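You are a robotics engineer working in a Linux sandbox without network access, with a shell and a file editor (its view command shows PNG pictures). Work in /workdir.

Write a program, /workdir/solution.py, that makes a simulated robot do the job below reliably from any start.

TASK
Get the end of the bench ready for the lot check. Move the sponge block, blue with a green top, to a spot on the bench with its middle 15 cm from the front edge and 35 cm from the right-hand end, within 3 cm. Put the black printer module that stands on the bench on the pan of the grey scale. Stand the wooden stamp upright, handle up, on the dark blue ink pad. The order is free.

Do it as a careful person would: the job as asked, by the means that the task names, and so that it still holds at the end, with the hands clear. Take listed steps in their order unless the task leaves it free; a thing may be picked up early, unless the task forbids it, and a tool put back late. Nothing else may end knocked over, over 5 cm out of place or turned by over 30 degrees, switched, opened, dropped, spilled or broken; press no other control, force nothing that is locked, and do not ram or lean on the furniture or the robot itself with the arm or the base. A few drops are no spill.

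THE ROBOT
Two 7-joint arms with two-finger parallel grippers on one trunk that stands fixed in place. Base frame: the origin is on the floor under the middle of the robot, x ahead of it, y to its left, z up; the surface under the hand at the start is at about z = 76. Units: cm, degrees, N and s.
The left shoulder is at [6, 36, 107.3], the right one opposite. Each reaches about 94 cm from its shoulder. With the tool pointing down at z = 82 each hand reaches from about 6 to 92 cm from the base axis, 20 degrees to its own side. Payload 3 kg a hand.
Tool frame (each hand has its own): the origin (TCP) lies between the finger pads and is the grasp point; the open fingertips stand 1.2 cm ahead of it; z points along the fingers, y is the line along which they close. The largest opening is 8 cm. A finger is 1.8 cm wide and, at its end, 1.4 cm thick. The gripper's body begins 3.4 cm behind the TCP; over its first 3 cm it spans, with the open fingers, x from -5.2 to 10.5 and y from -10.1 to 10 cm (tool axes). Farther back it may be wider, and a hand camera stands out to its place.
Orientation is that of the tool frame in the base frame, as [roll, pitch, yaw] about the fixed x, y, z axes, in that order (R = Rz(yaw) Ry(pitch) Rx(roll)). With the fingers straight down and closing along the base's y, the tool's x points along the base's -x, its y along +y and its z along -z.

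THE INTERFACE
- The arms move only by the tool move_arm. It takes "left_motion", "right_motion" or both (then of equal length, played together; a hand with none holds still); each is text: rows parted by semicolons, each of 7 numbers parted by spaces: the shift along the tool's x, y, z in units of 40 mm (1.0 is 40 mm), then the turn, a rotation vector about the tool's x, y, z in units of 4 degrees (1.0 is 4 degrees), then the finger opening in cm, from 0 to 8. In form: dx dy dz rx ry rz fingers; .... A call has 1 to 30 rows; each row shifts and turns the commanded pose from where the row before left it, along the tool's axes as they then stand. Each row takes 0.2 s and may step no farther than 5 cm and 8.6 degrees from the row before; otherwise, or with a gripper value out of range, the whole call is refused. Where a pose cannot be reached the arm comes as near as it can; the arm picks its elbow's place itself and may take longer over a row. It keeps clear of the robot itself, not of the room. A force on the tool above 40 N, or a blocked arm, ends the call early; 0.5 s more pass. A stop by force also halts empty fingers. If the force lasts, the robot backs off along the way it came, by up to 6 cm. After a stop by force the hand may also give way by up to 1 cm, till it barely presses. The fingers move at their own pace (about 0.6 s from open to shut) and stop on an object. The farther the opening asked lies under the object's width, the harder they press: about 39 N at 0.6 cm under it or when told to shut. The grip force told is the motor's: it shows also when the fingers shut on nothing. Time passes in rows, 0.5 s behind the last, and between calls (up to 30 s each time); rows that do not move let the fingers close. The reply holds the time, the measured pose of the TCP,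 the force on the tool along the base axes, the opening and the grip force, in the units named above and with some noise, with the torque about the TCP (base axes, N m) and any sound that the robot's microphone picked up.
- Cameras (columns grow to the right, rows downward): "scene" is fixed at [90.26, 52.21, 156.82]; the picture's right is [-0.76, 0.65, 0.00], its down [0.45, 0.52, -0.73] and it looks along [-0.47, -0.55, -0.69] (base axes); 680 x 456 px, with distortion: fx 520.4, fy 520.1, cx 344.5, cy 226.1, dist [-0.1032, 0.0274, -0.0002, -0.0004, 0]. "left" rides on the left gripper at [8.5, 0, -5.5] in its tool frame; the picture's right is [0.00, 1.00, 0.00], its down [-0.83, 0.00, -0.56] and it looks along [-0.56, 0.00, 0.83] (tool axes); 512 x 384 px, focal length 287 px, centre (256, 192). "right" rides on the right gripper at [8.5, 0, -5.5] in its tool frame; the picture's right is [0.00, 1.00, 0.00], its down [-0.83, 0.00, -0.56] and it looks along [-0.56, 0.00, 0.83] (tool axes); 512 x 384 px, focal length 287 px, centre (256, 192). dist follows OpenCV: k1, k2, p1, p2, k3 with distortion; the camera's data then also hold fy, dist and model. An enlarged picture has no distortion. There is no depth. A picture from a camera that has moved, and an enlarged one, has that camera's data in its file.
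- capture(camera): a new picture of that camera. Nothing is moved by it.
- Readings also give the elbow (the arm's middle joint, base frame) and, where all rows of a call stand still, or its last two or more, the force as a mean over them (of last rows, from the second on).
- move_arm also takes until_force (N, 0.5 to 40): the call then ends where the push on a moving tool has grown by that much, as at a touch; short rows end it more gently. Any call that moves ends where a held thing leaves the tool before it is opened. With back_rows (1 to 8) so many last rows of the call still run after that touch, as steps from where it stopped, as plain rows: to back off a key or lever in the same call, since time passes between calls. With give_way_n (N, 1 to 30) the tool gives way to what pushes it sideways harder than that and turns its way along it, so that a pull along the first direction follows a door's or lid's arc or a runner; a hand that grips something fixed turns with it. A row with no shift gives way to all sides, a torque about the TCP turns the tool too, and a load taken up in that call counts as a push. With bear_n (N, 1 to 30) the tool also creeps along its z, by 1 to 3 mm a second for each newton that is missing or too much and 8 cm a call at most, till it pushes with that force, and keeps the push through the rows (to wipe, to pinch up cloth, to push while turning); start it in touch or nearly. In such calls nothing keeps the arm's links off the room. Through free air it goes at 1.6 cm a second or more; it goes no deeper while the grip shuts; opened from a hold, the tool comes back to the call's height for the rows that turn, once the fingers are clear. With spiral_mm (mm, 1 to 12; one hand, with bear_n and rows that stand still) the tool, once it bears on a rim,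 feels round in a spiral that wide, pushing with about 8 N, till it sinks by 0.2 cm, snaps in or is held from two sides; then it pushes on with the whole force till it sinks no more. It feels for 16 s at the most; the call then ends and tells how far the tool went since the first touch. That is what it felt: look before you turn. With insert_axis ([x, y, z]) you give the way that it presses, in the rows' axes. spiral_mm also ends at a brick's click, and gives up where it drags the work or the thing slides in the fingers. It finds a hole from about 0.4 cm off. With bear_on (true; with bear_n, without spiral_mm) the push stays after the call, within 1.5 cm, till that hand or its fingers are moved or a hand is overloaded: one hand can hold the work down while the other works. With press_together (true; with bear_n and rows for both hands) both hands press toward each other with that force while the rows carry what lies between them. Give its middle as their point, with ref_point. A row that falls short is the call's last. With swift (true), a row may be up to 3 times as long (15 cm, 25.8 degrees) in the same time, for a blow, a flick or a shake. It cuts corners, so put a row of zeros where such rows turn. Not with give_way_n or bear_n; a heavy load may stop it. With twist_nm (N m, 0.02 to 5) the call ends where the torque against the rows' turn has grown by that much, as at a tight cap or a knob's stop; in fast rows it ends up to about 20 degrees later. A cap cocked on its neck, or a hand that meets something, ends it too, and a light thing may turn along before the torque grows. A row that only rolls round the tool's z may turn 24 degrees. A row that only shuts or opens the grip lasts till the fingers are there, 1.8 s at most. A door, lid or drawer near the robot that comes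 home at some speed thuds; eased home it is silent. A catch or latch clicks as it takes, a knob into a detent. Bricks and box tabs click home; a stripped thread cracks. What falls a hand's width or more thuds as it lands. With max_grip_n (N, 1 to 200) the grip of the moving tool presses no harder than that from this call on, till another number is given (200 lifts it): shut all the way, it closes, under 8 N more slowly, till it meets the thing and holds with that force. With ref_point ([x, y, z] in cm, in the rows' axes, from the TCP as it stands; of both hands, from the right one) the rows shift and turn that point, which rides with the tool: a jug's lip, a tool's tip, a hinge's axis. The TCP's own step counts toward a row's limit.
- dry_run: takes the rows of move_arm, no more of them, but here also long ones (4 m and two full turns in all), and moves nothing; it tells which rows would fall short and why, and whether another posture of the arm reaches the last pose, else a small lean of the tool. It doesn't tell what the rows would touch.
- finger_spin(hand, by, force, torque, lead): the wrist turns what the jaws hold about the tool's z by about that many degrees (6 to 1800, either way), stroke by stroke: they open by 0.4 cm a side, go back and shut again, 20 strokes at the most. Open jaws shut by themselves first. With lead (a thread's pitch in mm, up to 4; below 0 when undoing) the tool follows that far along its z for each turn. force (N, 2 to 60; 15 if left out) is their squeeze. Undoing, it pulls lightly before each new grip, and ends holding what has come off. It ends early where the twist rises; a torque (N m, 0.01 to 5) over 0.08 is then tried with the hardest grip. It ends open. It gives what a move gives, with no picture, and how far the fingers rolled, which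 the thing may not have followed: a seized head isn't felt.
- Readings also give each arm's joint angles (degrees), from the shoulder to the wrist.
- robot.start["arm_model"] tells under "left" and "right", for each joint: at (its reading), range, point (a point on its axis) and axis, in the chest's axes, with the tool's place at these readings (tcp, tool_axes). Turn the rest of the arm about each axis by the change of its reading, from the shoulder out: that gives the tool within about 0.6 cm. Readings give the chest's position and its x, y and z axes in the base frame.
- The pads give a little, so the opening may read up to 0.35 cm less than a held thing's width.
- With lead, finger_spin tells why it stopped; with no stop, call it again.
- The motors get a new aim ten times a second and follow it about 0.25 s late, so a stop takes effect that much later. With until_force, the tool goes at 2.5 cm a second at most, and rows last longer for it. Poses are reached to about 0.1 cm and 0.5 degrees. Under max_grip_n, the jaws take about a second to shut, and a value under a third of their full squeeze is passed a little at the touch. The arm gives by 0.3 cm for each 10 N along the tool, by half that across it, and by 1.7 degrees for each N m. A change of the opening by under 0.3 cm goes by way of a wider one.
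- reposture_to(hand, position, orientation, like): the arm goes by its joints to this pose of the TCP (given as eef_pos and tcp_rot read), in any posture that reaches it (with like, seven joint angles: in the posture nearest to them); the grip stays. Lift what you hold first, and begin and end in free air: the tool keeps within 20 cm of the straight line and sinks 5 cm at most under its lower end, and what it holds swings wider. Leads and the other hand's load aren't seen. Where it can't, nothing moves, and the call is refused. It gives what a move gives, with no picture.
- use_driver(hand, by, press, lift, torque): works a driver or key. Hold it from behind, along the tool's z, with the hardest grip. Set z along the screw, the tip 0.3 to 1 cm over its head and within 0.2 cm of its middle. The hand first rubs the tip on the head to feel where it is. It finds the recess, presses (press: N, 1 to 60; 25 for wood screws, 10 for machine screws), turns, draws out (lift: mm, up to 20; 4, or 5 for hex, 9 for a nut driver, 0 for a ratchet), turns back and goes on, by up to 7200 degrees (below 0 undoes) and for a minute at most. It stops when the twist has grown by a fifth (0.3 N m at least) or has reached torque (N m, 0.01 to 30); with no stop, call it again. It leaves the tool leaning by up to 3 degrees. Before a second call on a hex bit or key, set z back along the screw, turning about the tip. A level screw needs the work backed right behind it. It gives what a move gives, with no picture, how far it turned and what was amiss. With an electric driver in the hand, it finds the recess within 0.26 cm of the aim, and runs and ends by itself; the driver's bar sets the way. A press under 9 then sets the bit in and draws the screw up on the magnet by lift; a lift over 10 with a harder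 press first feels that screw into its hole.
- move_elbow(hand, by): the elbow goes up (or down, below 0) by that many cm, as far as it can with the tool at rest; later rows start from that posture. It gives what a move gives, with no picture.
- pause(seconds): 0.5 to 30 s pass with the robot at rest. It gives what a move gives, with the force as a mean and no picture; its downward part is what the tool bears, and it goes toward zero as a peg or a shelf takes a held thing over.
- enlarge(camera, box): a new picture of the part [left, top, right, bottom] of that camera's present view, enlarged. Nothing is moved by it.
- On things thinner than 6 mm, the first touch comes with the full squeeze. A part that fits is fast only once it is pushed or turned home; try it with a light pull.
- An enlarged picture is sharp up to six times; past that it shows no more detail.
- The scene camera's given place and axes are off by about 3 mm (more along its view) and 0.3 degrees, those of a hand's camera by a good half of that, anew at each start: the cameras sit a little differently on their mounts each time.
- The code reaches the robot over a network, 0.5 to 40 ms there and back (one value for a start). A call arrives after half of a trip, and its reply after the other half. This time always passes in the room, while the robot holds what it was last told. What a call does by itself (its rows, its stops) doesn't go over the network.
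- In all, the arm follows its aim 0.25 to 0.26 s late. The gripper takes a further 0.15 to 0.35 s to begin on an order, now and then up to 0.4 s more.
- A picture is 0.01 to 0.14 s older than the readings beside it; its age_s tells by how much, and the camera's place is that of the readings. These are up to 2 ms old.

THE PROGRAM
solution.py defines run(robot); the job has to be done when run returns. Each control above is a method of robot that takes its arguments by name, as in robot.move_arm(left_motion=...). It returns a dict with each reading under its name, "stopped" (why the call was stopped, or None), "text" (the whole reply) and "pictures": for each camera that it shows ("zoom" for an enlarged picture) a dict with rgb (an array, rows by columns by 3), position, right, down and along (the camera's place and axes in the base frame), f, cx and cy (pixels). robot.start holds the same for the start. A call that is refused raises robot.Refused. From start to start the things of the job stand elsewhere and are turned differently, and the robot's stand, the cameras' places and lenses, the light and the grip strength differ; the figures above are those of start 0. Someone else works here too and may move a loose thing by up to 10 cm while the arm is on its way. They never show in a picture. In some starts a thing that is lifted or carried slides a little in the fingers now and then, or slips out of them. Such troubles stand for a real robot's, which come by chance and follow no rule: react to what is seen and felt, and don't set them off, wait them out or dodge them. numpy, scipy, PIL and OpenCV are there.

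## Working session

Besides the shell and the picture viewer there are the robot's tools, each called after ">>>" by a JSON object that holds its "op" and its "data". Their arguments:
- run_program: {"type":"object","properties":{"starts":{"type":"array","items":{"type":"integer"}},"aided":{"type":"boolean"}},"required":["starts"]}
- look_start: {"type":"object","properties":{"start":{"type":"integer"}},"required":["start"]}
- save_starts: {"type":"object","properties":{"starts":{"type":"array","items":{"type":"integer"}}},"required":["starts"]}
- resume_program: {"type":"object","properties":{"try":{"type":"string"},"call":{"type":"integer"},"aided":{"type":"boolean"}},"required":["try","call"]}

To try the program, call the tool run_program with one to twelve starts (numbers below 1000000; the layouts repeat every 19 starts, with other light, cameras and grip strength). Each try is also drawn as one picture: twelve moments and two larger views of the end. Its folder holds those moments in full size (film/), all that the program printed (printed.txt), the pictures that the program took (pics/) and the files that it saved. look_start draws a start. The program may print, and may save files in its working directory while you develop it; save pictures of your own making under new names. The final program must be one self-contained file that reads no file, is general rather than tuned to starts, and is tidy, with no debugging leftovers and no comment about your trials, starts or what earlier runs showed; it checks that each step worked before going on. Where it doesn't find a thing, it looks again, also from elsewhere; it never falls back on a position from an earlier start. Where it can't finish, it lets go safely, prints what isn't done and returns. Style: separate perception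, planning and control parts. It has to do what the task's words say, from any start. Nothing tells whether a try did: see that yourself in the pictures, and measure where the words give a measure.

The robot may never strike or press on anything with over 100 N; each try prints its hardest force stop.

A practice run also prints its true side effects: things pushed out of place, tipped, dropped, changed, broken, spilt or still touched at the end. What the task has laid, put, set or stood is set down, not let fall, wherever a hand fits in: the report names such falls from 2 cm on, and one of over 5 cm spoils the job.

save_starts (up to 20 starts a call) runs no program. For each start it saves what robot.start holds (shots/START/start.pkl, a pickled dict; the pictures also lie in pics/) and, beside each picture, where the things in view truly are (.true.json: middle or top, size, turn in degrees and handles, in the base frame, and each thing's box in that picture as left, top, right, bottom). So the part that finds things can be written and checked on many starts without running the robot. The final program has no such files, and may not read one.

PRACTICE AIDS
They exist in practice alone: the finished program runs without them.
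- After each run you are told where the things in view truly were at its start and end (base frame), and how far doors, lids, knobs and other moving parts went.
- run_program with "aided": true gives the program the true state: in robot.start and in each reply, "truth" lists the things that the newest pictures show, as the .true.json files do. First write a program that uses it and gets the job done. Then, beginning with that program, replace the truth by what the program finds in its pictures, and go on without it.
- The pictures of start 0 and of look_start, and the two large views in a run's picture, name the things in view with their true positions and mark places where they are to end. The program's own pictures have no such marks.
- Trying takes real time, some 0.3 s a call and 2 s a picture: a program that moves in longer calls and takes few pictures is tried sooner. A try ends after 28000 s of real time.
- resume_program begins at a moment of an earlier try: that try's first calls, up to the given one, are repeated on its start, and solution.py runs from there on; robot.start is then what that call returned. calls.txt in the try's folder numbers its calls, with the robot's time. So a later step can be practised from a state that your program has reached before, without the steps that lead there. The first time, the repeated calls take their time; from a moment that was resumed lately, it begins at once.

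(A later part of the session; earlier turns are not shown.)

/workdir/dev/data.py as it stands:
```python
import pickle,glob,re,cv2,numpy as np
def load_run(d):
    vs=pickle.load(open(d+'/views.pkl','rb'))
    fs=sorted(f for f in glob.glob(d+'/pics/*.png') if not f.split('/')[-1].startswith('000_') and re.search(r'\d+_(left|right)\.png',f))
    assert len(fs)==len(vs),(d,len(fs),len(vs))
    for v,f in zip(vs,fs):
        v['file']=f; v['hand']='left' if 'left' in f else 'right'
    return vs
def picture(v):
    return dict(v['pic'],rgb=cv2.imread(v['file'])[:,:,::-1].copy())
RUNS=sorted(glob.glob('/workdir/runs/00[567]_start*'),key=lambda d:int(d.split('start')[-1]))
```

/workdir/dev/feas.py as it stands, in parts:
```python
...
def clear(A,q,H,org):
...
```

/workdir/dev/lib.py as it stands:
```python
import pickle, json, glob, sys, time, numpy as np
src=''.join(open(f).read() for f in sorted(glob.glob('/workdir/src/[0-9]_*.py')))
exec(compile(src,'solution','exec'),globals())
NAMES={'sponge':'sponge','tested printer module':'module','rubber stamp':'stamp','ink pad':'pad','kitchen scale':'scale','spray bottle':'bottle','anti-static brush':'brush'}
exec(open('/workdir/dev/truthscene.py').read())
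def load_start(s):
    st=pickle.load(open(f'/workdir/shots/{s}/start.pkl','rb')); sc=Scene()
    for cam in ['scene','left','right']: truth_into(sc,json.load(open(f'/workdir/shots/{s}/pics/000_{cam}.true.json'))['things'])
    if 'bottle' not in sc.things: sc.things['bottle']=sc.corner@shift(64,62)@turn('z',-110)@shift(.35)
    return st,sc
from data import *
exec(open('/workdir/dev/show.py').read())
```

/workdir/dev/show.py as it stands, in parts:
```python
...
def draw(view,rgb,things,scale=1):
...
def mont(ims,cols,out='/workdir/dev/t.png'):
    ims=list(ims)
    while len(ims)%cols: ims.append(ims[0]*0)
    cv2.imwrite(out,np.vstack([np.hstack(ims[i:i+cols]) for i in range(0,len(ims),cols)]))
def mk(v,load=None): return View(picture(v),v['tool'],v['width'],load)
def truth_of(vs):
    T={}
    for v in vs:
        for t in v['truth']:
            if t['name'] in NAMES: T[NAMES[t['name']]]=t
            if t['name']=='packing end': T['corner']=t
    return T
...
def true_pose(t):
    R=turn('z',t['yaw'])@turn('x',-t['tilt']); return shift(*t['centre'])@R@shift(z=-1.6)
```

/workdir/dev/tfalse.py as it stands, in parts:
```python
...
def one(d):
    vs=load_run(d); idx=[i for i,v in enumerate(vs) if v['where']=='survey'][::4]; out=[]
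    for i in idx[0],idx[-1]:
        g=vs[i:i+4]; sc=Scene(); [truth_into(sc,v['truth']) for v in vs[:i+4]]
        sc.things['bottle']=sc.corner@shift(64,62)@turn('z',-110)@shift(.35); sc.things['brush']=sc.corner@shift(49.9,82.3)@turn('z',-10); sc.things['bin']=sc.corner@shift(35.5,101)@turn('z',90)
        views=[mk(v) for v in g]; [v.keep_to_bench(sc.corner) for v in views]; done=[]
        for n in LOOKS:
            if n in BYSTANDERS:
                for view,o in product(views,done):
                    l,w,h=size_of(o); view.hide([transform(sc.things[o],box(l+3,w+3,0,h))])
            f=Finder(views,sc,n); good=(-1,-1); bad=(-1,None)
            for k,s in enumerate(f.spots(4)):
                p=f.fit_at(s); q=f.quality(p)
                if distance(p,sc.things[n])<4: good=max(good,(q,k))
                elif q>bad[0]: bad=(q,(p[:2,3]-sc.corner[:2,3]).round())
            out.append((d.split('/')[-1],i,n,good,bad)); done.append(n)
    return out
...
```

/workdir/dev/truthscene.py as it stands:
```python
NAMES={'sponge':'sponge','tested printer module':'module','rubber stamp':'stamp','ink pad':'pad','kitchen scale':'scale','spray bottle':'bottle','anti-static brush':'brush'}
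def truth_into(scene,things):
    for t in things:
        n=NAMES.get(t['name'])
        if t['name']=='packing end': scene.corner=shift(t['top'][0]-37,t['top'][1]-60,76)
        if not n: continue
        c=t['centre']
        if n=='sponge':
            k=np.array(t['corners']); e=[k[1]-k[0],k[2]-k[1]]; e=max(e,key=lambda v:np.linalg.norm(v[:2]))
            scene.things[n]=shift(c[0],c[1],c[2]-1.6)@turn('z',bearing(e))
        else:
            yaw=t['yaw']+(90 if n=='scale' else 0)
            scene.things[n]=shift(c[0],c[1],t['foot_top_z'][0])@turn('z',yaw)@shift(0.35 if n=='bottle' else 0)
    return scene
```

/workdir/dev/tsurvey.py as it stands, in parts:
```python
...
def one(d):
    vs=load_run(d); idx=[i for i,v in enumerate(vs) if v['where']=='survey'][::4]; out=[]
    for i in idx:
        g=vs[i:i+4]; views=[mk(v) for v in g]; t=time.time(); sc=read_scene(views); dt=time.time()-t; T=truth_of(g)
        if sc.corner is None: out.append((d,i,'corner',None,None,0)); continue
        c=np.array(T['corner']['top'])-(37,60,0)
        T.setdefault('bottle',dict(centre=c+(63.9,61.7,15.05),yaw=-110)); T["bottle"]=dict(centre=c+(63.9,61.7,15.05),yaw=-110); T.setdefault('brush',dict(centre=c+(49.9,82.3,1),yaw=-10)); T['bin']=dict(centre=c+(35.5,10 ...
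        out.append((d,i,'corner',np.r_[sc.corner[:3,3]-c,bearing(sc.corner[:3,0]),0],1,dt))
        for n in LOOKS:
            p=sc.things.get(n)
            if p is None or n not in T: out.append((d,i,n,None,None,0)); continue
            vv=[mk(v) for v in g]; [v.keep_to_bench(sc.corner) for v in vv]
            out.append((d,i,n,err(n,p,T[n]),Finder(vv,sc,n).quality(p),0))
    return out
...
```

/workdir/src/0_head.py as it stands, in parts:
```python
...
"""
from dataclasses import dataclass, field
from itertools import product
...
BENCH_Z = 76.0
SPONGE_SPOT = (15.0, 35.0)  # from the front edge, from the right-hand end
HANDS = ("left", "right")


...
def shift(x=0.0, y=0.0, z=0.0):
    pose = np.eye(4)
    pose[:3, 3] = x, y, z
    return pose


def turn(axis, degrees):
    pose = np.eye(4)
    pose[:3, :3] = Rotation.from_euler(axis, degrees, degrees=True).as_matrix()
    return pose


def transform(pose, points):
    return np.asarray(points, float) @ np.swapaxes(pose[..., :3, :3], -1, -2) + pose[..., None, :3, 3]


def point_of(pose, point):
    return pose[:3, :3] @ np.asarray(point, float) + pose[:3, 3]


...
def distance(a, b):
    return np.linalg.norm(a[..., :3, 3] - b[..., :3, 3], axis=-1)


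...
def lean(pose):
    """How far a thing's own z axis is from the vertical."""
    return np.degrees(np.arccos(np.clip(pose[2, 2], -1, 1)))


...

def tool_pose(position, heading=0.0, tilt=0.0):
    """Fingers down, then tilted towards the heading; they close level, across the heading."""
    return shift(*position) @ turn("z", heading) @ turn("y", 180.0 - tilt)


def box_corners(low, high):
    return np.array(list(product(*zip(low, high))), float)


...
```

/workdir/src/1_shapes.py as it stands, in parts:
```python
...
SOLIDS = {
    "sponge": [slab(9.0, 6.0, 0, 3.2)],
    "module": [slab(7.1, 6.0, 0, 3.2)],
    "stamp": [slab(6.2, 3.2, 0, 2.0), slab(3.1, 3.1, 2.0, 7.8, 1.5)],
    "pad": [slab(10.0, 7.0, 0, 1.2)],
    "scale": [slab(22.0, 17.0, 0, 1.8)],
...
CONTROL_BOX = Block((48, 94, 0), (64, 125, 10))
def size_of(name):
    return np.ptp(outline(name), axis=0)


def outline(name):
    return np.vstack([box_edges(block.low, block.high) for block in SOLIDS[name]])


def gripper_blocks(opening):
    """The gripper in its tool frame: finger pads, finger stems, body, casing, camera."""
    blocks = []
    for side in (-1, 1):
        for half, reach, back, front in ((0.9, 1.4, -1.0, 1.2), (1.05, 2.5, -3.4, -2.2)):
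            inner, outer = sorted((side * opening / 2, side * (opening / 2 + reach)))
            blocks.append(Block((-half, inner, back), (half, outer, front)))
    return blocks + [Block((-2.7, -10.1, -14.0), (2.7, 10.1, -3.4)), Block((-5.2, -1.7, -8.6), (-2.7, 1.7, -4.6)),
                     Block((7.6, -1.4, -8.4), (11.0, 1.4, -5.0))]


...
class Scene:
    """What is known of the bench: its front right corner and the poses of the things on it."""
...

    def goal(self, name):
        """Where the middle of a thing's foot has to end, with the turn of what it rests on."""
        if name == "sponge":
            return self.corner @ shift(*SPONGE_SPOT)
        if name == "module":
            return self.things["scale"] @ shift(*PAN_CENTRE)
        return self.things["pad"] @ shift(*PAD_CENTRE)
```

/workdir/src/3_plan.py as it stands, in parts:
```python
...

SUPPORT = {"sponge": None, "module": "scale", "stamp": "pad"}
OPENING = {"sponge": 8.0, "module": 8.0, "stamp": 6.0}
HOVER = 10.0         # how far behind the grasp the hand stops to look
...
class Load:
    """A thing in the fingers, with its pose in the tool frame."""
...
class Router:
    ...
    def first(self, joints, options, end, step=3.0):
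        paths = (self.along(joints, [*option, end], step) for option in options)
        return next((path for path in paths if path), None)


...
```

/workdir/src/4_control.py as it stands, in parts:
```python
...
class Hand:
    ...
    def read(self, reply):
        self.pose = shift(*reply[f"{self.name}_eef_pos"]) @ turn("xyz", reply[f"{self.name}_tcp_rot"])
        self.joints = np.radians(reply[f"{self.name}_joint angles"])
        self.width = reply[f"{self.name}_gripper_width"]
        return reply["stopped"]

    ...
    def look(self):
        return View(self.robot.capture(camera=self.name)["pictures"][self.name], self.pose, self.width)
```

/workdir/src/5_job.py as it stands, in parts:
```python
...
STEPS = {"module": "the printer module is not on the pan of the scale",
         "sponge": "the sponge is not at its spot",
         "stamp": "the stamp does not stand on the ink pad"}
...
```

View /workdir/dev/t.png

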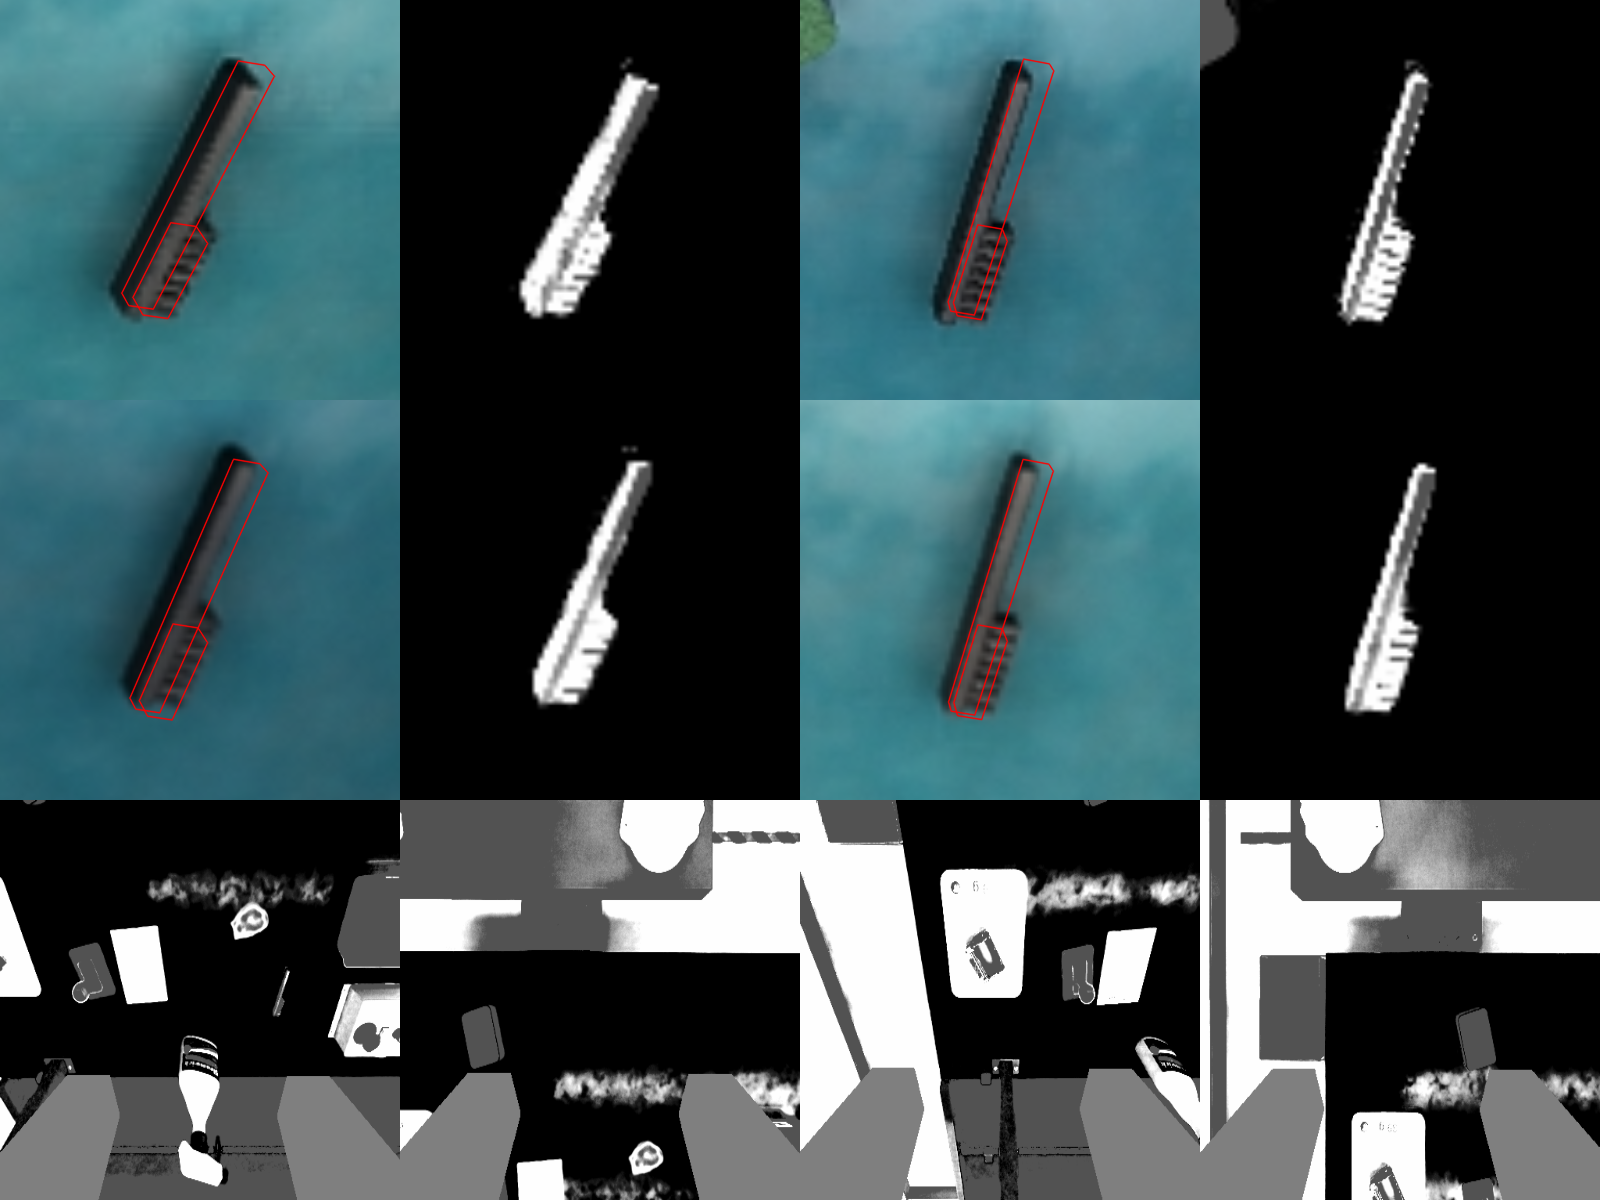

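```bash
cd /workdir; cat > src/2_see.py <<'E'


# ======================================================================================
# Perception. Each thing's known shape is fitted to the pixels of its colours in all views.
# ======================================================================================

# A pixel's shade is log(red / green), log(blue / green) and log(green / the bench's green),
# with the camera's colour cast taken out. A colour is a range of each of the three.
BENCH_SHADE = (-0.82, 0.13)
SHADE_BLUR = (0.06, 0.04, 0.12)
COLOURS = {
    "teal": ((-1.3, -0.3), (0.0, 0.22), (-9, 9)),
    "green": ((-0.75, -0.15), (-0.6, -0.11), (-1.6, 0.4)),
    "bright green": ((-1.6, -0.15), (-0.9, -0.03), (-0.5, 9)),
    "pale green": ((-0.25, -0.04), (-0.15, -0.01), (0.0, 9)),
    "blue": ((-0.75, -0.1), (0.24, 0.7), (-2.0, 0.3)),
    "violet": ((-0.36, 0.2), (0.23, 0.7), (-1.6, 0.4)),
    "wood": ((0.04, 0.6), (-0.8, -0.12), (-1.8, 0.7)),
    "red": ((0.35, 9), (-0.25, 0.3), (-9, 9)),
    "yellow": ((-0.2, 0.4), (-9, -0.4), (-9, 9)),
    "grey": ((-0.21, 0.14), (-0.14, 0.16), (-0.45, 9)),
    "charcoal": ((-0.48, 0.25), (-0.1, 0.22), (-9, -0.12)),
    "black": ((-0.38, 0.25), (-0.1, 0.3), (-9, -0.45)),
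    "deep shade": ((-0.6, 0.25), (-0.1, 0.3), (-9, -1.1)),
}
EDGE_SLOPE = 0.06  # change of log brightness per pixel that counts as an edge
EDGE_WEIGHT = 2.0
UPRIGHT_BONUS = 1.03
WORK_AREA = (2, 2), (74, 110)  # from the bench's front right corner


def box(length, width, bottom, top, x=0.0, y=0.0):
    return box_corners((x - length / 2, y - width / 2, bottom), (x + length / 2, y + width / 2, top))


def turned(*rings):
    """Points on a round or oval body, from its rings: (height, radius) or (height, two radii)."""
    angles = np.linspace(0, 2 * np.pi, 12, endpoint=False)
    return np.array([(ring[1] * np.cos(a), ring[-1] * np.sin(a), ring[0]) for ring in rings for a in angles])


@dataclass(eq=False)
class Part:
    """Convex pieces of a thing that show certain colours."""
    colours: tuple
    pieces: list
    weight: float = 1.0
    foreign: float = 0.35  # how much a colour counts against it that is neither its own nor the bench's


@dataclass
class Look:
    """How a thing appears."""
    body: Part
    quality: float                   # of a good fit
    marks: tuple = ()                # small parts that tell its front from its back
    edges: tuple = ()                # pairs of points on the sharp edges of its top
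    attitudes: tuple = (np.eye(4),)  # the ways it can rest, upright first
    lookalikes: tuple = ()           # things that could be taken for it


BENCH = Part(("teal",), [])
MODULE_PROFILE = ((-1.5, 0), (0.85, 0), (2.6, 1.05), (2.6, 2.7), (2.3, 3.15), (-2.45, 3.15), (-2.95, 2.65),
                  (-2.95, 1.55), (-2.4, 0.5))
LOOKS = {
    "bin": Look(Part(("red",), [box(17, 12.5, 0, 5.5)]), 0.8),
    "scale": Look(Part(("grey",), [np.vstack([box(22, 14, 0.5, 1.8), box(19, 17, 0.5, 1.8)])]), 0.75,
                  marks=(Part(("pale green",), [box(2.6, 6.0, 1.8, 1.8, x=-8.6)]),)),
    "pad": Look(Part(("violet",), [box(9.8, 6.8, 0, 1.1)], foreign=0.0), 0.45),
    "sponge": Look(Part(("green", "blue"), [box(9, 6, 0, 3.2)]), 0.8, attitudes=(np.eye(4), turn("x", 90))),
    "module": Look(Part(("black", "deep shade", "yellow"),
                        [np.array([(x, y, z) for x in (-3.35, 3.35) for y, z in MODULE_PROFILE])]), 0.4,
                   marks=(Part(("bright green",), [box(4.0, 0.5, 3.15, 3.15, y=2.3)], weight=3.0),),
                   edges=(*(((x, -2.4, 3.15), (x, 2.3, 3.15)) for x in (-3.25, 3.25)),
                          *(((x, 1.1, 3.15), (x, 2.4, 3.15)) for x in (-2.9, 2.9)),
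                          ((-3.0, -2.75, 2.7), (3.0, -2.75, 2.7)), ((-2.8, 2.0, 3.15), (2.8, 2.0, 3.15))),
                   attitudes=tuple(turn("x", roll) for roll in (0, -25, 27, 90, -90)), lookalikes=("bin",)),
    "stamp": Look(Part(("wood",), [box(6.0, 3.0, 0.3, 1.9), turned((2.0, 0.85), (4.2, 0.7)),
                                   turned((4.0, 0.7), (5.4, 1.4), (6.1, 1.52), (6.9, 1.35), (7.4, 0.9), (7.75, 0.3))]),
                  0.55, attitudes=(np.eye(4), turn("x", 90), turn("y", 106))),
    "brush": Look(Part(("charcoal",), [box(10.3, 0.7, 0, 0.9, y=-0.55), box(3.8, 1.1, 0.2, 0.7, x=3.0, y=0.4)]), 0.45,
                  lookalikes=("bin", "module")),
    "bottle": Look(Part(("grey",), [turned((10, 5.2, 2.9), (12, 4.5, 2.6), (14, 3.3, 2.3), (16, 2.2, 1.9)),
                                    turned((16, 2.2, 1.9), (18, 1.4), (20, 1.4)), box(8.8, 2.8, 22.5, 26.5, x=-0.4)]),
                   0.65, lookalikes=("scale",)),
}


def shades_of(rgb):
    red, green, blue = np.moveaxis(np.log(np.asarray(rgb, np.float32) + 8), -1, 0)
    shades = np.stack([red - green, blue - green, green])
    bench = shades[:, (shades[0] < -0.45) & (np.abs(shades[1] - BENCH_SHADE[1]) < 0.14) & (green > 4)]
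    if bench.shape[1] < 2000:
        return shades - np.float32((0, 0, np.median(green)))[:, None, None]
    cast = np.clip(np.percentile(bench[0], 25) - BENCH_SHADE[0], -0.08, 0.1), np.median(bench[1]) - BENCH_SHADE[1]
    return shades - np.float32((*cast, np.median(bench[2])))[:, None, None]


def grain_of(brightness):
    """For each pixel, the course of the edges near it, as the cosine and sine of twice their angle."""
    smooth = cv2.GaussianBlur(brightness, (0, 0), 0.8)
    slope = cv2.Sobel(smooth, -1, 1, 0, scale=1 / 8) + 1j * cv2.Sobel(smooth, -1, 0, 1, scale=1 / 8)
    grain = -slope ** 2 / (np.abs(slope) ** 2 + EDGE_SLOPE ** 2)
    return cv2.GaussianBlur(np.float32(np.dstack([grain.real, grain.imag])), (0, 0), 1.5)


class View:
    """A hand camera's picture, less what the fingers cover."""

    def __init__(self, picture, tool, opening):
        self.origin = np.array(picture["position"], float)
        self.axes = np.array([picture["right"], picture["down"], picture["along"]], float)
        self.focal, self.centre = picture["f"], np.array([picture["cx"], picture["cy"]])
        self.shades = shades_of(picture["rgb"])
        self.grain = grain_of(self.shades[2])
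        self.cache = {}
        fingers = [np.vstack([box(2.0, 1.6, -0.6, 1.25, y=side * (opening / 2 + 0.75)),
                              box(2.6, 3.2, -3.4, -3.4, y=side * (opening / 2 + 1.7))]) for side in (-1, 1)]
        self.clear = np.ones(self.shades.shape[1:], np.float32)
        self.clear = self.without([transform(tool, finger) for finger in fingers]).clear

    def project(self, points):
        """Pixels of points; those behind the camera land far outside the picture."""
        seen = (points - self.origin) @ self.axes.T
        return self.centre + self.focal * seen[..., :2] / np.maximum(seen[..., 2:], 0.5)

    def silhouette(self, pieces, margin=0):
        """The window of the picture that convex pieces cover, and their mask in it."""
        outlines = [self.project(piece) for piece in pieces]
        every, limit = np.concatenate(outlines), self.clear.shape[::-1]
        low = np.clip(every.min(axis=0) - margin, 0, limit).astype(int)
        high = np.clip(every.max(axis=0) + margin + 2, 0, limit).astype(int)
        mask = np.zeros((high - low)[::-1], np.uint8)
        for pixels in outlines if mask.size else ():
            cv2.fillConvexPoly(mask, cv2.convexHull(((pixels - low) * 16).astype(np.int32)), 1, shift=4)
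        return (slice(low[1], high[1]), slice(low[0], high[0])), mask

    def without(self, pieces):
        """The same view with some convex pieces blanked out."""
        view = copy(self)
        view.clear, view.cache = self.clear.copy(), {}
        for piece in pieces:
            window, mask = self.silhouette([piece])
            view.clear[window] *= 1 - mask
        return view

    def on_bench(self, corner):
        """The same view with the floor, the robot and the bench's control box blanked out."""
        rows, columns = np.indices(self.clear.shape)
        rays = np.dstack([columns - self.centre[0], rows - self.centre[1], np.full(rows.shape, self.focal)]) @ self.axes
        ground = self.origin + rays * (BENCH_Z - self.origin[2]) / np.minimum(rays[..., 2:], -1.0)
        view = self.without([transform(corner, box_corners(CONTROL_BOX.low, CONTROL_BOX.high))])
        view.clear *= (transform(np.linalg.inv(corner), ground)[..., :2] > 0).all(axis=-1)
        return view

    def likeness(self, colour):
        """0 to 1 for each pixel."""
        inside = [np.minimum(shade - low, high - shade) / blur
                  for shade, (low, high), blur in zip(self.shades, COLOURS[colour], SHADE_BLUR)]
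        return np.clip(0.5 + np.minimum.reduce(inside) / 2, 0, 1)

    def evidence(self, part):
        """For each pixel: 1 in a part's colours, -1 on the bare bench, 0 where blanked out."""
        if part not in self.cache:
            own = np.maximum.reduce([self.likeness(colour) for colour in part.colours])
            against = part.foreign + (1 - part.foreign) * self.likeness("teal")
            self.cache[part] = (own - (1 - own) * against) * self.clear
        return self.cache[part]

    def sample(self, image, points):
        pixels = self.project(points).astype(np.float32)
        return cv2.remap(image, pixels[..., 0], pixels[..., 1], cv2.INTER_LINEAR)

    def edge_match(self, edges):
        """How well the picture's edges run along some lines, counted as strips of pixels 1 cm wide."""
        points = np.linspace(edges[:, 0], edges[:, 1], 12, axis=1)
        grain = (self.sample(self.grain, points) * self.sample(self.clear, points)[..., None]).mean(axis=1) @ (1, 1j)
        course = (self.project(edges[:, 1]) - self.project(edges[:, 0])) @ (1, 1j)
        width = self.focal / np.linalg.norm(edges[0, 0] - self.origin)
        return width * (grain * np.abs(course) * np.exp(-2j * np.angle(course))).real.sum()


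def grid_of(low, high, spacing):
    x, y = np.meshgrid(*(np.arange(a, b, spacing) for a, b in zip(low, high)), indexing="ij")
    return np.dstack([x, y, np.zeros_like(x)])


def overhead(views, part, points):
    """The evidence for a part at a grid of points, as a mean over the views that show them."""
    total = sum(view.sample(view.evidence(part), points) for view in views)
    return total / np.maximum(sum(view.sample(view.clear, points) for view in views), 1)


def climb(score, place, moves, step, last):
    """Raise a score by the given moves, in ever smaller steps; returns the score and the place."""
    best = score(place)
    while step >= last:
        before = best
        for move in (*moves, *-moves):
            value = score(place + step * move)
            if value > best:
                best, place = value, place + step * move
        step *= 1.0 if best > before else 0.5
    return best, place


def first_item(pair):
    return pair[0]


def find_corner(views):
    """The bench's front right corner, or None. It is first taken as the tip of the quarter plane
    that holds the most bench, then fitted to the two edges."""
    grid = grid_of((4, -70), (62, 12), 0.5)
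    held = overhead(views, BENCH, grid + (0, 0, BENCH_Z))[::-1, ::-1].cumsum(axis=0).cumsum(axis=1)[::-1, ::-1]
    tip = grid[np.unravel_index(held.argmax(), held.shape)]
    bands = (grid_of((0.1, 2), (2.5, 70), 0.2), (-1, 1, 1)), (grid_of((2, 0.1), (35, 2.5), 0.2), (1, -1, 1))

    def frame(place):
        return shift(*place[:2], BENCH_Z) @ turn("z", place[2])

    def contrasts(place):
        return [overhead(views, BENCH, transform(frame(place), band)).mean()
                - overhead(views, BENCH, transform(frame(place), band * mirror)).mean() for band, mirror in bands]

    _, place = climb(lambda place: sum(contrasts(place)), tip, np.eye(3), 1.0, 0.03)
    return frame(place) if min(contrasts(place)) > 0.6 else None


class Finder:
    """Fits one thing to some views. A place is (x, y) of the thing's middle and its turn."""

    def __init__(self, views, scene, name):
        self.scene, self.name, self.look = scene, name, LOOKS[name]
        blanks = [solid_around(other, scene.things[other], 1.5) for other in self.look.lookalikes
                  if other in scene.things]
        self.views = [view.without(blanks) for view in views]
        self.middle = middle_of(name, np.eye(4))
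        self.points = np.vstack([*self.look.body.pieces, (0, 0, 0)])

    def pose_at(self, place, attitude):
        """The pose of the thing, resting on what lies under a place."""
        cos, sin = np.cos(np.radians(place[2])), np.sin(np.radians(place[2]))
        pose = np.array([(cos, -sin, 0, 0), (sin, cos, 0, 0), (0, 0, 1, 0), (0, 0, 0, 1)]) @ attitude
        pose[:2, 3] = place[:2] - pose[:2, :3] @ self.middle
        ground = self.scene.ground(place[:2]) if self.name in SUPPORT else BENCH_Z
        pose[2, 3] = ground - (self.points @ pose[2, :3]).min()
        return pose

    def score(self, pose, with_edges=False):
        total = 0.0
        for part in (self.look.body, *self.look.marks):
            pieces = [transform(pose, piece) for piece in part.pieces]
            for view in self.views:
                window, mask = view.silhouette(pieces)
                total += part.weight * (view.evidence(part)[window] * mask).sum()
        if with_edges and self.look.edges:
            total += EDGE_WEIGHT * sum(view.edge_match(transform(pose, self.look.edges)) for view in self.views)
        return total

    def quality(self, pose):
        """About 1 if the thing's colours fill its outline and end there; 0 if it is hardly in view."""
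        pieces = [transform(pose, piece) for piece in self.look.body.pieces]
        total = area = shown = 0.0
        for view in self.views:
            whole = cv2.contourArea(cv2.convexHull(view.project(np.vstack(pieces)).astype(np.float32)))
            rim = int(np.clip(np.sqrt(whole) / 8, 2, 20))
            window, mask = view.silhouette(pieces, margin=rim)
            if mask.any():
                around = cv2.dilate(mask, np.ones((2 * rim + 1, 2 * rim + 1), np.uint8)) - mask
                evidence, visible = view.evidence(self.look.body)[window], (view.clear[window] * mask).sum()
                total += (evidence * mask).sum() - (np.maximum(evidence, 0) * around).sum()
                area += visible
                shown += visible / max(whole, 1.0)
        return total / area / self.look.quality if shown > 0.15 else 0.0

    def refine(self, place, attitude, fine=False):
        return climb(lambda place: self.score(self.pose_at(place, attitude), fine), place, np.diag((1, 1, 14)),
                     *((0.4, 0.04) if fine else (1.0, 0.2)))

    def fit_at(self, spot):
        """The best pose near a spot, over all turns and ways to rest."""
        fits = []
        for attitude in self.look.attitudes:
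            places = [np.array((*spot, yaw)) for yaw in range(0, 360, 30)]
            _, place = self.refine(max(places, key=lambda place: self.score(self.pose_at(place, attitude))), attitude)
            rough = sorted((self.refine(place + (0, 0, yaw), attitude) for yaw in range(0, 360, 90)), key=first_item)
            score, place = max((self.refine(place, attitude, fine=True) for _, place in rough[-2:]), key=first_item)
            fits.append((score * (1 if fits else UPRIGHT_BONUS), self.pose_at(place, attitude)))
        self.fits = fits
        return max(fits, key=first_item)[1]

    def spots(self):
        """The spots on the bench where the thing's colours are thickest, the best first."""
        grid = transform(self.scene.corner, grid_of(*WORK_AREA, 1.0))
        heights = [piece[:, 2].mean() for piece in self.look.body.pieces]
        colour = sum(overhead(self.views, self.look.body, grid + (0, 0, height)) for height in heights) / len(heights)
        colour = cv2.GaussianBlur(np.maximum(colour, 0), (0, 0), size_of(self.name)[1] / 3)
        peaks = (colour == cv2.dilate(colour, np.ones((9, 9), np.uint8))) & (colour > 0.05)
        return grid[peaks][np.argsort(-colour[peaks])[:8], :2]

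    def search(self):
        """The thing's pose, wherever it is on the bench, or None."""
        best, least = None, 0.6
        for spot in self.spots():
            pose = self.fit_at(spot)
            quality = self.quality(pose)
            if quality > least:
                best, least = pose, quality
            if least > 0.85:
                break
        return best


def read_scene(views, before):
    """The bench's corner and all things that the views show. A thing that has stayed as it was
    keeps the pose known before, which may have been measured from nearer."""
    scene = Scene(find_corner(views) if before.corner is None else before.corner)
    if scene.corner is None:
        return scene
    views = [view.on_bench(scene.corner) for view in views]
    for name in LOOKS:
        pose, old = Finder(views, scene, name).search(), before.things.get(name)
        if pose is not None:
            stayed = (name in SUPPORT and old is not None and moved(name, old, pose) < 1.2
                      and abs(lean(old) - lean(pose)) < 40)
            scene.things[name] = old if stayed else pose
    return scene


def locate(view, scene, name):
    """A thing's pose from one near view, or None."""
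    return Finder([view.on_bench(scene.corner)], scene, name).search()
E
python - <<'E'
s=open('src/0_head.py').read()
s=s.replace("from dataclasses","from copy import copy\nfrom dataclasses")
s=s.replace('HANDS = ("left", "right")\n','SUPPORT = {"sponge": None, "module": "scale", "stamp": "pad"}  # what each has to end on\nHANDS = ("left", "right")\n')
open('src/0_head.py','w').write(s)
s=open('src/1_shapes.py').read()
s=s.replace('''def gripper_blocks(''','''def middle_of(name, pose):
    return point_of(pose, (0, 0, size_of(name)[2] / 2))


def moved(name, old, new):
    return np.linalg.norm(middle_of(name, new) - middle_of(name, old))


def solid_around(name, pose, margin):
    """The corners of a box round a thing."""
    points = outline(name)
    return transform(pose, box_corners(points.min(axis=0) - margin, points.max(axis=0) + margin))


def gripper_blocks(''')
s=s.replace('''    def goal(self, name):''','''    def support_under(self, spot):
        """The scale or the pad, if one of them lies under a spot."""
        for name in ("scale", "pad"):
            if name in self.things:
                pose = self.things[name]
                if (np.abs((spot[:2] - pose[:2, 3]) @ pose[:2, :2]) < SOLIDS[name][0].high[:2]).all():
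                    return name
        return None

    def ground(self, spot):
        name = self.support_under(spot)
        return BENCH_Z + (SOLIDS[name][0].high[2] if name else 0.0)

    def goal(self, name):''')
open('src/1_shapes.py','w').write(s)
s=open('src/3_plan.py').read()
s=s.replace('SUPPORT = {"sponge": None, "module": "scale", "stamp": "pad"}\n','')
open('src/3_plan.py','w').write(s)

s=open('dev/show.py').read()
s=s.replace("def mk(v,load=None): return View(picture(v),v['tool'],v['width'],load)","def mk(v): return View(picture(v),v['tool'],v['width'])")
open('dev/show.py','w').write(s)
s=open('dev/tfalse.py').read()
s=s.replace("views=[mk(v) for v in g]; [v.keep_to_bench(sc.corner) for v in views]; done=[]","views=[mk(v).on_bench(sc.corner) for v in g]; done=[]")
a=s.index("            if n in BYSTANDERS"); b=s.index("            f=Finder")
s=s[:a]+s[b:]; s=s.replace("f.spots(4)","f.spots()")
open('dev/tfalse.py','w').write(s)
s=open('dev/tsurvey.py').read()
s=s.replace("read_scene(views)","read_scene(views,Scene())").replace("vv=[mk(v) for v in g]; [v.keep_to_bench(sc.corner) for v in vv]","vv=[v.on_bench(sc.corner) for v in views]").replace("BYSTANDERS","('bin','brush','bottle')")
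open('dev/tsurvey.py','w').write(s)
E
export OMP_NUM_THREADS=1 OPENBLAS_NUM_THREADS=1; python dev/tfalse.py; python dev/tsurvey.py
```

```text
bin true [('start25', 0, 1.05), ('start25', 27, 1.05), ('start3', 27, 1.05), ('start3', 0, 1.05)] rank 0
     false [('start0', 0, -1.0, None), ('start0', 27, -1.0, None), ('start1', 0, -1.0, None), ('start1', 27, -1.0, None)]
scale true [('start25', 27, 0.95), ('start1', 27, 0.98), ('start29', 27, 1.01), ('start2', 27, 1.02)] rank 0
     false [('start1', 0, 0.31, array([80., 65.])), ('start1', 27, 0.31, array([81., 65.])), ('start25', 0, 0.25, array([81., 68.])), ('start24', 27, 0.2, array([81., 67.]))]
pad true [('start0', 27, 0.91), ('start16', 27, 0.95), ('start13', 35, 0.96), ('start26', 35, 0.99)] rank 0
     false [('start0', 27, -0.06, array([15., 35.])), ('start1', 27, -0.11, array([15., 34.])), ('start13', 35, -0.19, array([15., 35.])), ('start0', 0, -1.0, None)]
sponge true [('start16', 0, 0.98), ('start13', 35, 0.98), ('start33', 0, 1.01), ('start34', 0, 1.01)] rank 0
     false [('start33', 0, 0.31, array([30., 32.])), ('start25', 0, 0.26, array([28., 34.])), ('start36', 0, 0.26, array([29., 43.])), ('start12', 0, 0.25, array([31., 39.]))]
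module true [('start16', 0, 0.84), ('start23', 0, 0.86), ('start27', 0, 0.91), ('start33', 0, 0.93)] rank 4
     false [('start34', 0, 0.18, array([77., 87.])), ('start2', 0, 0.0, array([31., 97.])), ('start2', 27, 0.0, array([30., 96.])), ('start3', 0, 0.0, array([31., 96.]))]
stamp true [('start12', 0, 0.93), ('start25', 0, 0.97), ('start31', 0, 0.97), ('start33', 0, 1.0)] rank 0
     false [('start0', 0, -1.0, None), ('start0', 27, -1.0, None), ('start1', 0, -1.0, None), ('start1', 27, -1.0, None)]
brush true [('start33', 0, 1.73), ('start24', 0, 1.74), ('start23', 27, 1.76), ('start23', 0, 1.76)] rank 3
     false [('start3', 27, 2.11, array([28., 99.])), ('start3', 0, 1.81, array([28., 99.])), ('start13', 0, 1.49, array([ 28., 100.])), ('start0', 27, 1.49, array([ 28., 100.]))]
bottle true [('start12', 47, -1.0), ('start34', 27, 0.85), ('start28', 27, 0.87), ('start29', 0, 0.9)] rank 4
     false [('start29', 27, 0.4, array([74.,  5.])), ('start29', 0, 0.38, array([74.,  5.])), ('start25', 0, 0.23, array([85.,  3.])), ('start25', 27, 0.22, array([75.,  4.]))]
time 1.7386616003222581
corner 82 / 82 median [ 0.   -0.14  0.    0.09  0.  ] p90 [0.4  0.41 0.   0.25 0.  ] q [1. 1. 1.]
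bin 82 / 82 median [0.29 1.35 0.   0.   0.  ] p90 [0.7  1.87 0.   2.09 0.  ] q [1.04 1.06 1.11]
scale 82 / 82 median [-0.01 -0.07  0.    0.    0.  ] p90 [0.25 0.26 0.   0.4  0.  ] q [0.95 1.01 1.08]
pad 82 / 82 median [-0.03 -0.04  0.   -0.35  0.  ] p90 [0.21 0.28 0.   1.39 0.  ] q [0.92 1.06 1.84]
sponge 82 / 82 median [-0.12 -0.04  0.    0.    0.  ] p90 [0.36 0.34 0.   1.25 0.  ] q [0.97 1.01 1.07]
module 82 / 82 median [-0.1  -0.08 -0.    0.35  0.  ] p90 [0.57 0.38 0.01 1.79 0.  ] q [0.74 0.98 1.17]
      007_start26 8 [  0.2  -0.2  -0.2  -0.9 -25. ] 0.74
      007_start26 17 [ -0.   -0.1  -0.2   0.  -25. ] 1.25
      007_start26 26 [ -0.   -0.1  -0.2   0.8 -25. ] 1.28
      007_start26 35 [ -0.   -0.1  -0.2  -1.8 -25. ] 1.29
stamp 82 / 82 median [ 0.   -0.04  0.    0.5   0.  ] p90 [0.35 0.28 0.   6.15 0.  ] q [0.92 0.98 1.16]
      007_start24 9 [  0.5  -0.    0.  -10.3   0. ] 1.1
      007_start26 17 [ 0.2 -0.1  0.  10.2  0. ] 1.13
      007_start26 26 [ 0.1 -0.1  0.  10.2  0. ] 1.15
brush 82 / 82 median [0.28 0.26 0.05 0.2  0.  ] p90 [0.74 0.5  0.05 0.9  0.  ] q [1.74 1.78 1.87]
      005_start0 0 [  0.3   0.2   0.    0.2 -90. ] 1.92
      005_start0 9 [  0.2   0.2   0.    0.2 -90. ] 1.92
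      005_start0 18 [  0.2   0.2   0.    0.6 -90. ] 1.92
      005_start0 27 [  0.1   0.2   0.    0.2 -90. ] 1.92
      007_start23 0 [  0.5  -0.    0.    0.5 -90. ] 1.78
      007_start23 9 [  0.4  -0.    0.    0.9 -90. ] 1.74
      007_start23 18 [  0.5  -0.    0.    0.5 -90. ] 1.74
      007_start23 27 [  0.5  -0.    0.    0.5 -90. ] 1.77
      007_start24 0 [1.  0.3 0.  0.2 0. ] 1.75
bottle 81 / 82 median [-0.18 -0.09  0.    0.2   0.  ] p90 [0.35 0.31 0.   8.3  0.  ] q [0.86 0.91 0.99]
      006_start12 47 None None
```

```bash
cd /workdir; python - <<'E'
s=open('src/2_see.py').read()
s=s.replace('''return total / area / self.look.quality if shown > 0.15 else 0.0''','''return total / max(area, 1.0) / self.look.quality * min(shown / 0.4, 1.0)''')
s=s.replace("x=3.0, y=0.4)]), 0.45,","x=3.0, y=0.4)]), 0.8,")
s+='''

def locate_in_hand(view, tool, load):
    """The pose in the tool frame of a held thing, which may have slid or swung between the pads."""
    finder = Finder([view], Scene(), load.name)

    def held(slip):
        return shift(slip[0], 0, slip[1]) @ turn("y", slip[2]) @ load.pose

    _, slip = climb(lambda slip: finder.score(tool @ held(slip), True), np.zeros(3),
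                    np.array([(1, 0, 0), (0, 1, 0), (0, 0, 12), (-0.7, 0.7, 0), (-1, 0, 12)]), 1.0, 0.05)
    return held(slip)
'''
open('src/2_see.py','w').write(s)
E
cat > dev/theld.py <<'E'
import sys; sys.path.insert(0,'dev')
from lib import *
np.set_printoptions(suppress=True,linewidth=200)
R={}; ims=[]
for d in RUNS:
    vs=load_run(d); sc=Scene(); L0=vs[4]['line']
    for i,v in enumerate(vs):
        if v['where']!='transfer': truth_into(sc,v['truth']); continue
        k=v['line']-L0; T=truth_of([v])
        if k==8:
            truth_into(sc,v['truth']); n=min((n for n in STEPS if n in T),key=lambda n:np.linalg.norm(v['tool'][:3,3]-T[n]['centre']))
            load=Load(n,np.linalg.inv(v['tool'])@(true_pose(T[n]) if n=='module' else sc.things[n]))
        if k in(13,16) and n in T:
            view=mk(v); p=v['tool']@locate_in_hand(view,v['tool'],load)
            e=v['tool'][:3,:3].T@(middle_of(n,p)-T[n]['centre'])
            R.setdefault(n,[]).append((np.r_[e,lean(p)-(T[n].get('tilt') or 0)],d[-7:],i,moved(n,p,v['tool']@load.pose)))
            if d[-2:] in('13','26') and k==13: ims.append(draw(view,picture(v)['rgb'],{n:p}))
for n,rs in R.items():
    E=np.array([r[0] for r in rs]); print(n,len(E),np.median(E,0).round(2),np.percentile(abs(E),90,0).round(2),abs(E).max(0).round(2),[(r[1],r[2],round(r[3],1)) for r in rs if r[3]>.8])
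mont(ims,4)
E
python dev/theld.py
```

```text
module 41 [-0.05  0.1   0.19  1.15] [ 0.68  0.26  0.74 11.25] [ 1.16  0.31  0.85 23.  ] [('_start2', 7, np.float64(0.8)), ('_start3', 6, np.float64(1.1)), ('start12', 15, np.float64(0.8)), ('start26', 6, np.float64(1.2)), ('start26', 14, np.float64(1.1)), ('start27', 6, np.float64(1.0)), ('start27', 7, np.float64(1.1)), ('start34', 7, np.float64(1.1))]
sponge 38 [0.04 0.   0.43 3.75] [0.31 0.18 0.66 6.94] [0.48 0.27 0.87 8.26] [('_start0', 15, np.float64(0.8))]
stamp 39 [-0.56  0.02  0.71  3.04] [1.01 0.13 1.07 9.3 ] [ 1.53  0.17  1.38 21.  ] [('_start1', 24, np.float64(1.8)), ('_start1', 25, np.float64(1.6)), ('_start3', 24, np.float64(0.9)), ('_start3', 25, np.float64(0.8)), ('start12', 44, np.float64(1.3)), ('start12', 45, np.float64(0.9)), ('start13', 24, np.float64(2.8)), ('start13', 32, np.float64(1.1)), ('start13', 33, np.float64(1.1)), ('start16', 24, np.float64(1.7)), ('start16', 25, np.float64(1.9)), ('start23', 24, np.float64(0.8)), ('start23', 25, np.float64(0.9)), ('start24', 24, np.float64(1.1)), ('start24', 25, np.float64(1.0)), ('start25', 25, np.float64(1.4)), ('start26', 32, np.float64(1.2)), ('start26', 33, np.float64(1.0)), ('start27', 24, np.float64(0.9)), ('start27', 25, np.float64(1.2)), ('start28', 24, np.float64(1.0)), ('start29', 25, np.float64(0.8)), ('start30', 25, np.float64(0.9)), ('start33', 24, np.float64(0.8)), ('start33', 25, np.float64(1.5)), ('start34', 24, np.float64(1.1)), ('start36', 24, np.float64(0.9)), ('start36', 25, np.float64(2.0))]
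```

View /workdir/dev/t.png

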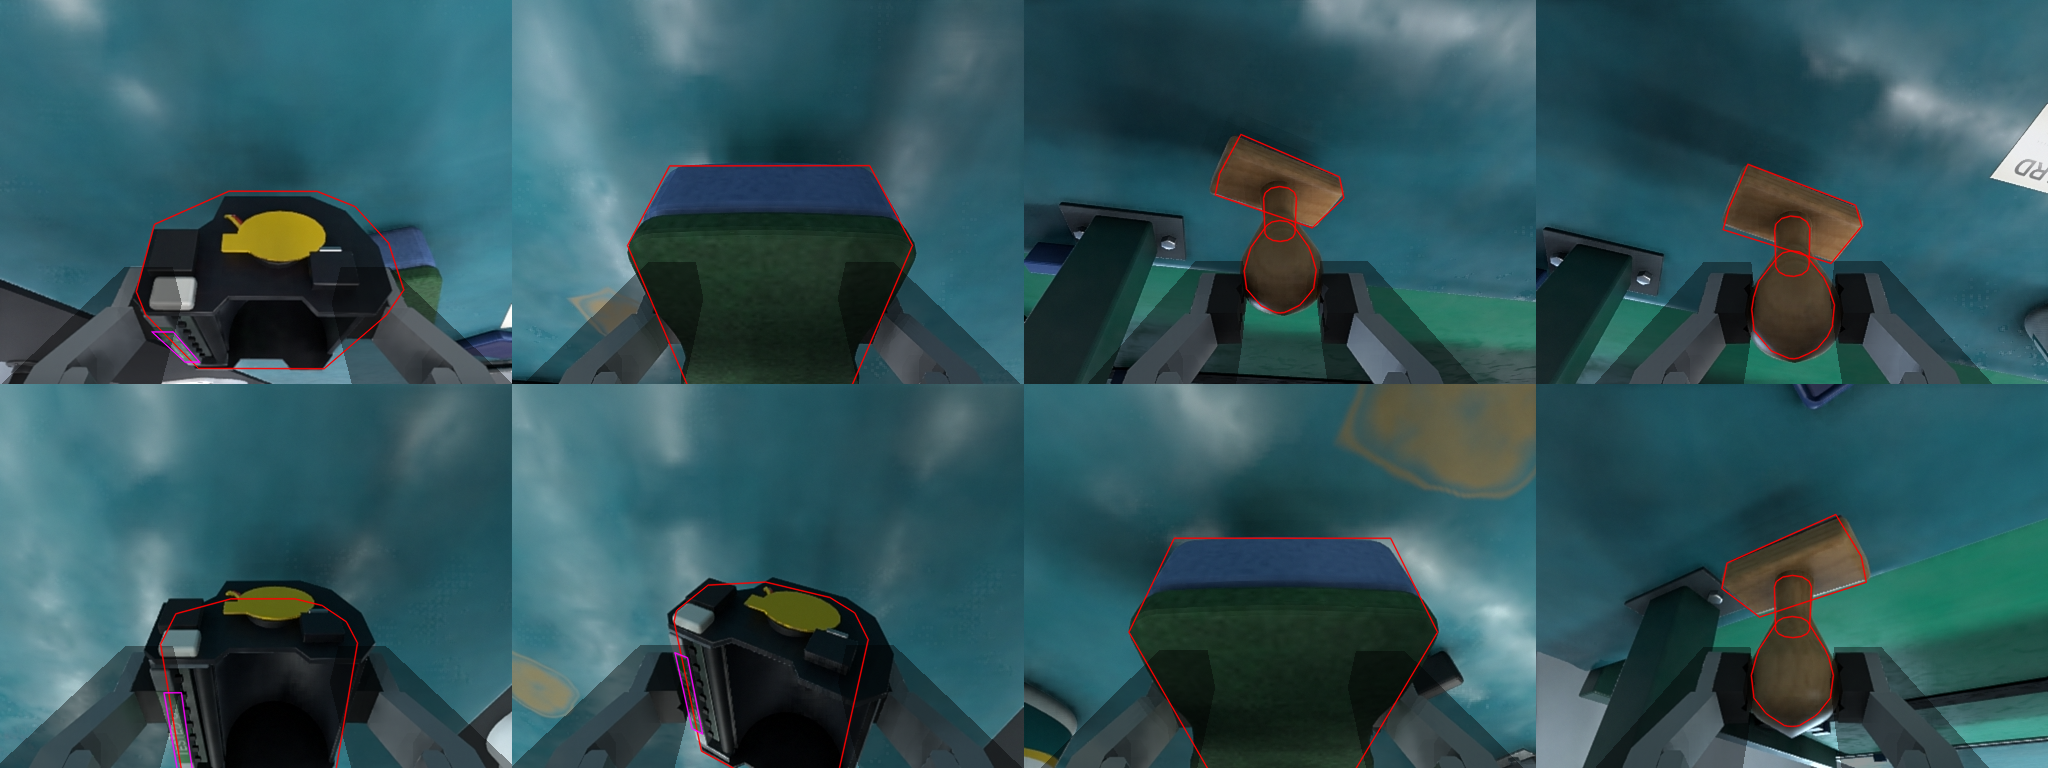

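```bash
cd /workdir; python - <<'E'
s=open('src/2_see.py').read()
s=s[:s.index('def locate_in_hand')]
s+='''def locate_support(view, scene, name):
    """The pose of the scale or the pad from a view that shows only part of it, or None.
    The known pose stands unless another fits clearly better."""
    finder, old = Finder([view.on_bench(scene.corner)], scene, name), scene.things[name]
    new = max((finder.fit_at(spot) for spot in (old[:2, 3], *finder.spots()[:2])), key=finder.score)
    if finder.score(new) < 1500:
        return None
    return old if finder.score(old) > 0.85 * finder.score(new) or distance(old, new) < 1.0 else new


def swing_in_hand(view, tool, load):
    """How far a held thing has swung about the line between the pads."""
    finder = Finder([view], Scene(), load.name)
    return max(np.arange(-100, 101, 2.5), key=lambda angle: finder.score(tool @ turn("y", angle) @ load.pose))
'''
open('src/2_see.py','w').write(s)
E
cat > dev/tsupport.py <<'E'
import sys; sys.path.insert(0,'dev')
from lib import *
np.set_printoptions(suppress=True,linewidth=200)
R={}; ims=[]; rng=np.random.default_rng(0)
for d in RUNS:
    vs=load_run(d); sc=Scene(); L0=vs[4]['line']
    for i,v in enumerate(vs):
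        if v['where']!='transfer': truth_into(sc,v['truth']); continue
        k=v['line']-L0; T=truth_of([v])
        if k==8:
            truth_into(sc,v['truth']); n=min((n for n in STEPS if n in T),key=lambda n:np.linalg.norm(v['tool'][:3,3]-T[n]['centre']))
            load=Load(n,np.linalg.inv(v['tool'])@(true_pose(T[n]) if n=='module' else sc.things[n]))
        if k==16 and SUPPORT[n]:
            S=SUPPORT[n]; view=mk(v)
            if n=='module': view=view.without([solid_around(n,v['tool']@load.pose,.3)])
            true=sc.things[S]; f=Finder([view.on_bench(sc.corner)],sc,S); best=f.fit_at(true[:2,3]); row=[f.score(best),distance(best,true),f.quality(best)]
            for r in (.5,2.5,5,10):
                a=rng.uniform(0,7); s2=Scene(sc.corner,dict(sc.things)); s2.things[S]=shift(r*np.cos(a),r*np.sin(a))@true
                p=locate_support(view,s2,S); row+=[f.score(s2.things[S])/row[0],-1 if p is None else distance(p,true)]
            if n=='stamp': row.append(swing_in_hand(mk(v),v['tool'],load))
            R.setdefault(S,[]).append(row)
            if d[-2:] in('13','26','12','25'): ims.append(draw(view,picture(v)['rgb'],{S:best}))
for n,rs in R.items(): print(n); print(np.percentile(rs,[0,10,50,90,100],axis=0).round(2))
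mont(ims,4)
E
python dev/tsupport.py
```

```text
scale
[[ 73724.7       0.        0.18      0.92      0.5       0.71      0.05      0.33      0.05      0.02      0.05]
 [ 81179.91      0.09      0.6       0.94      0.5       0.73      0.1       0.55      0.07      0.04      0.06]
 [ 99269.64      0.22      1.05      0.96      0.5       0.81      0.34      0.67      0.22      0.37      0.25]
 [104600.06      0.67      1.3       0.97      0.5       0.9       2.5       0.79      0.95      0.68      1.36]
 [107555.02      6.        1.33      0.99      0.5       0.98      5.35      0.84      5.35      0.77      5.35]]
pad
[[ 1923.24     0.       0.35     0.73     0.5     -1.       0.03    -1.12     0.05    -5.51     0.      -7.5 ]
 [ 9705.75     0.11     1.18     0.76     0.5     -0.19     0.12    -1.05     0.12    -1.11     0.1     -3.  ]
 [13529.54     0.21     1.47     0.89     0.5      0.2      0.22    -0.56     0.22    -0.53     0.22     2.5 ]
 [18481.09     0.41     1.7      0.95     0.5      0.53     0.39     0.08     0.38    -0.04     0.43     5.5 ]
 [22692.56     0.57     1.75     1.       0.5      0.56     0.54     0.24     0.49     0.       0.57    10.  ]]
```

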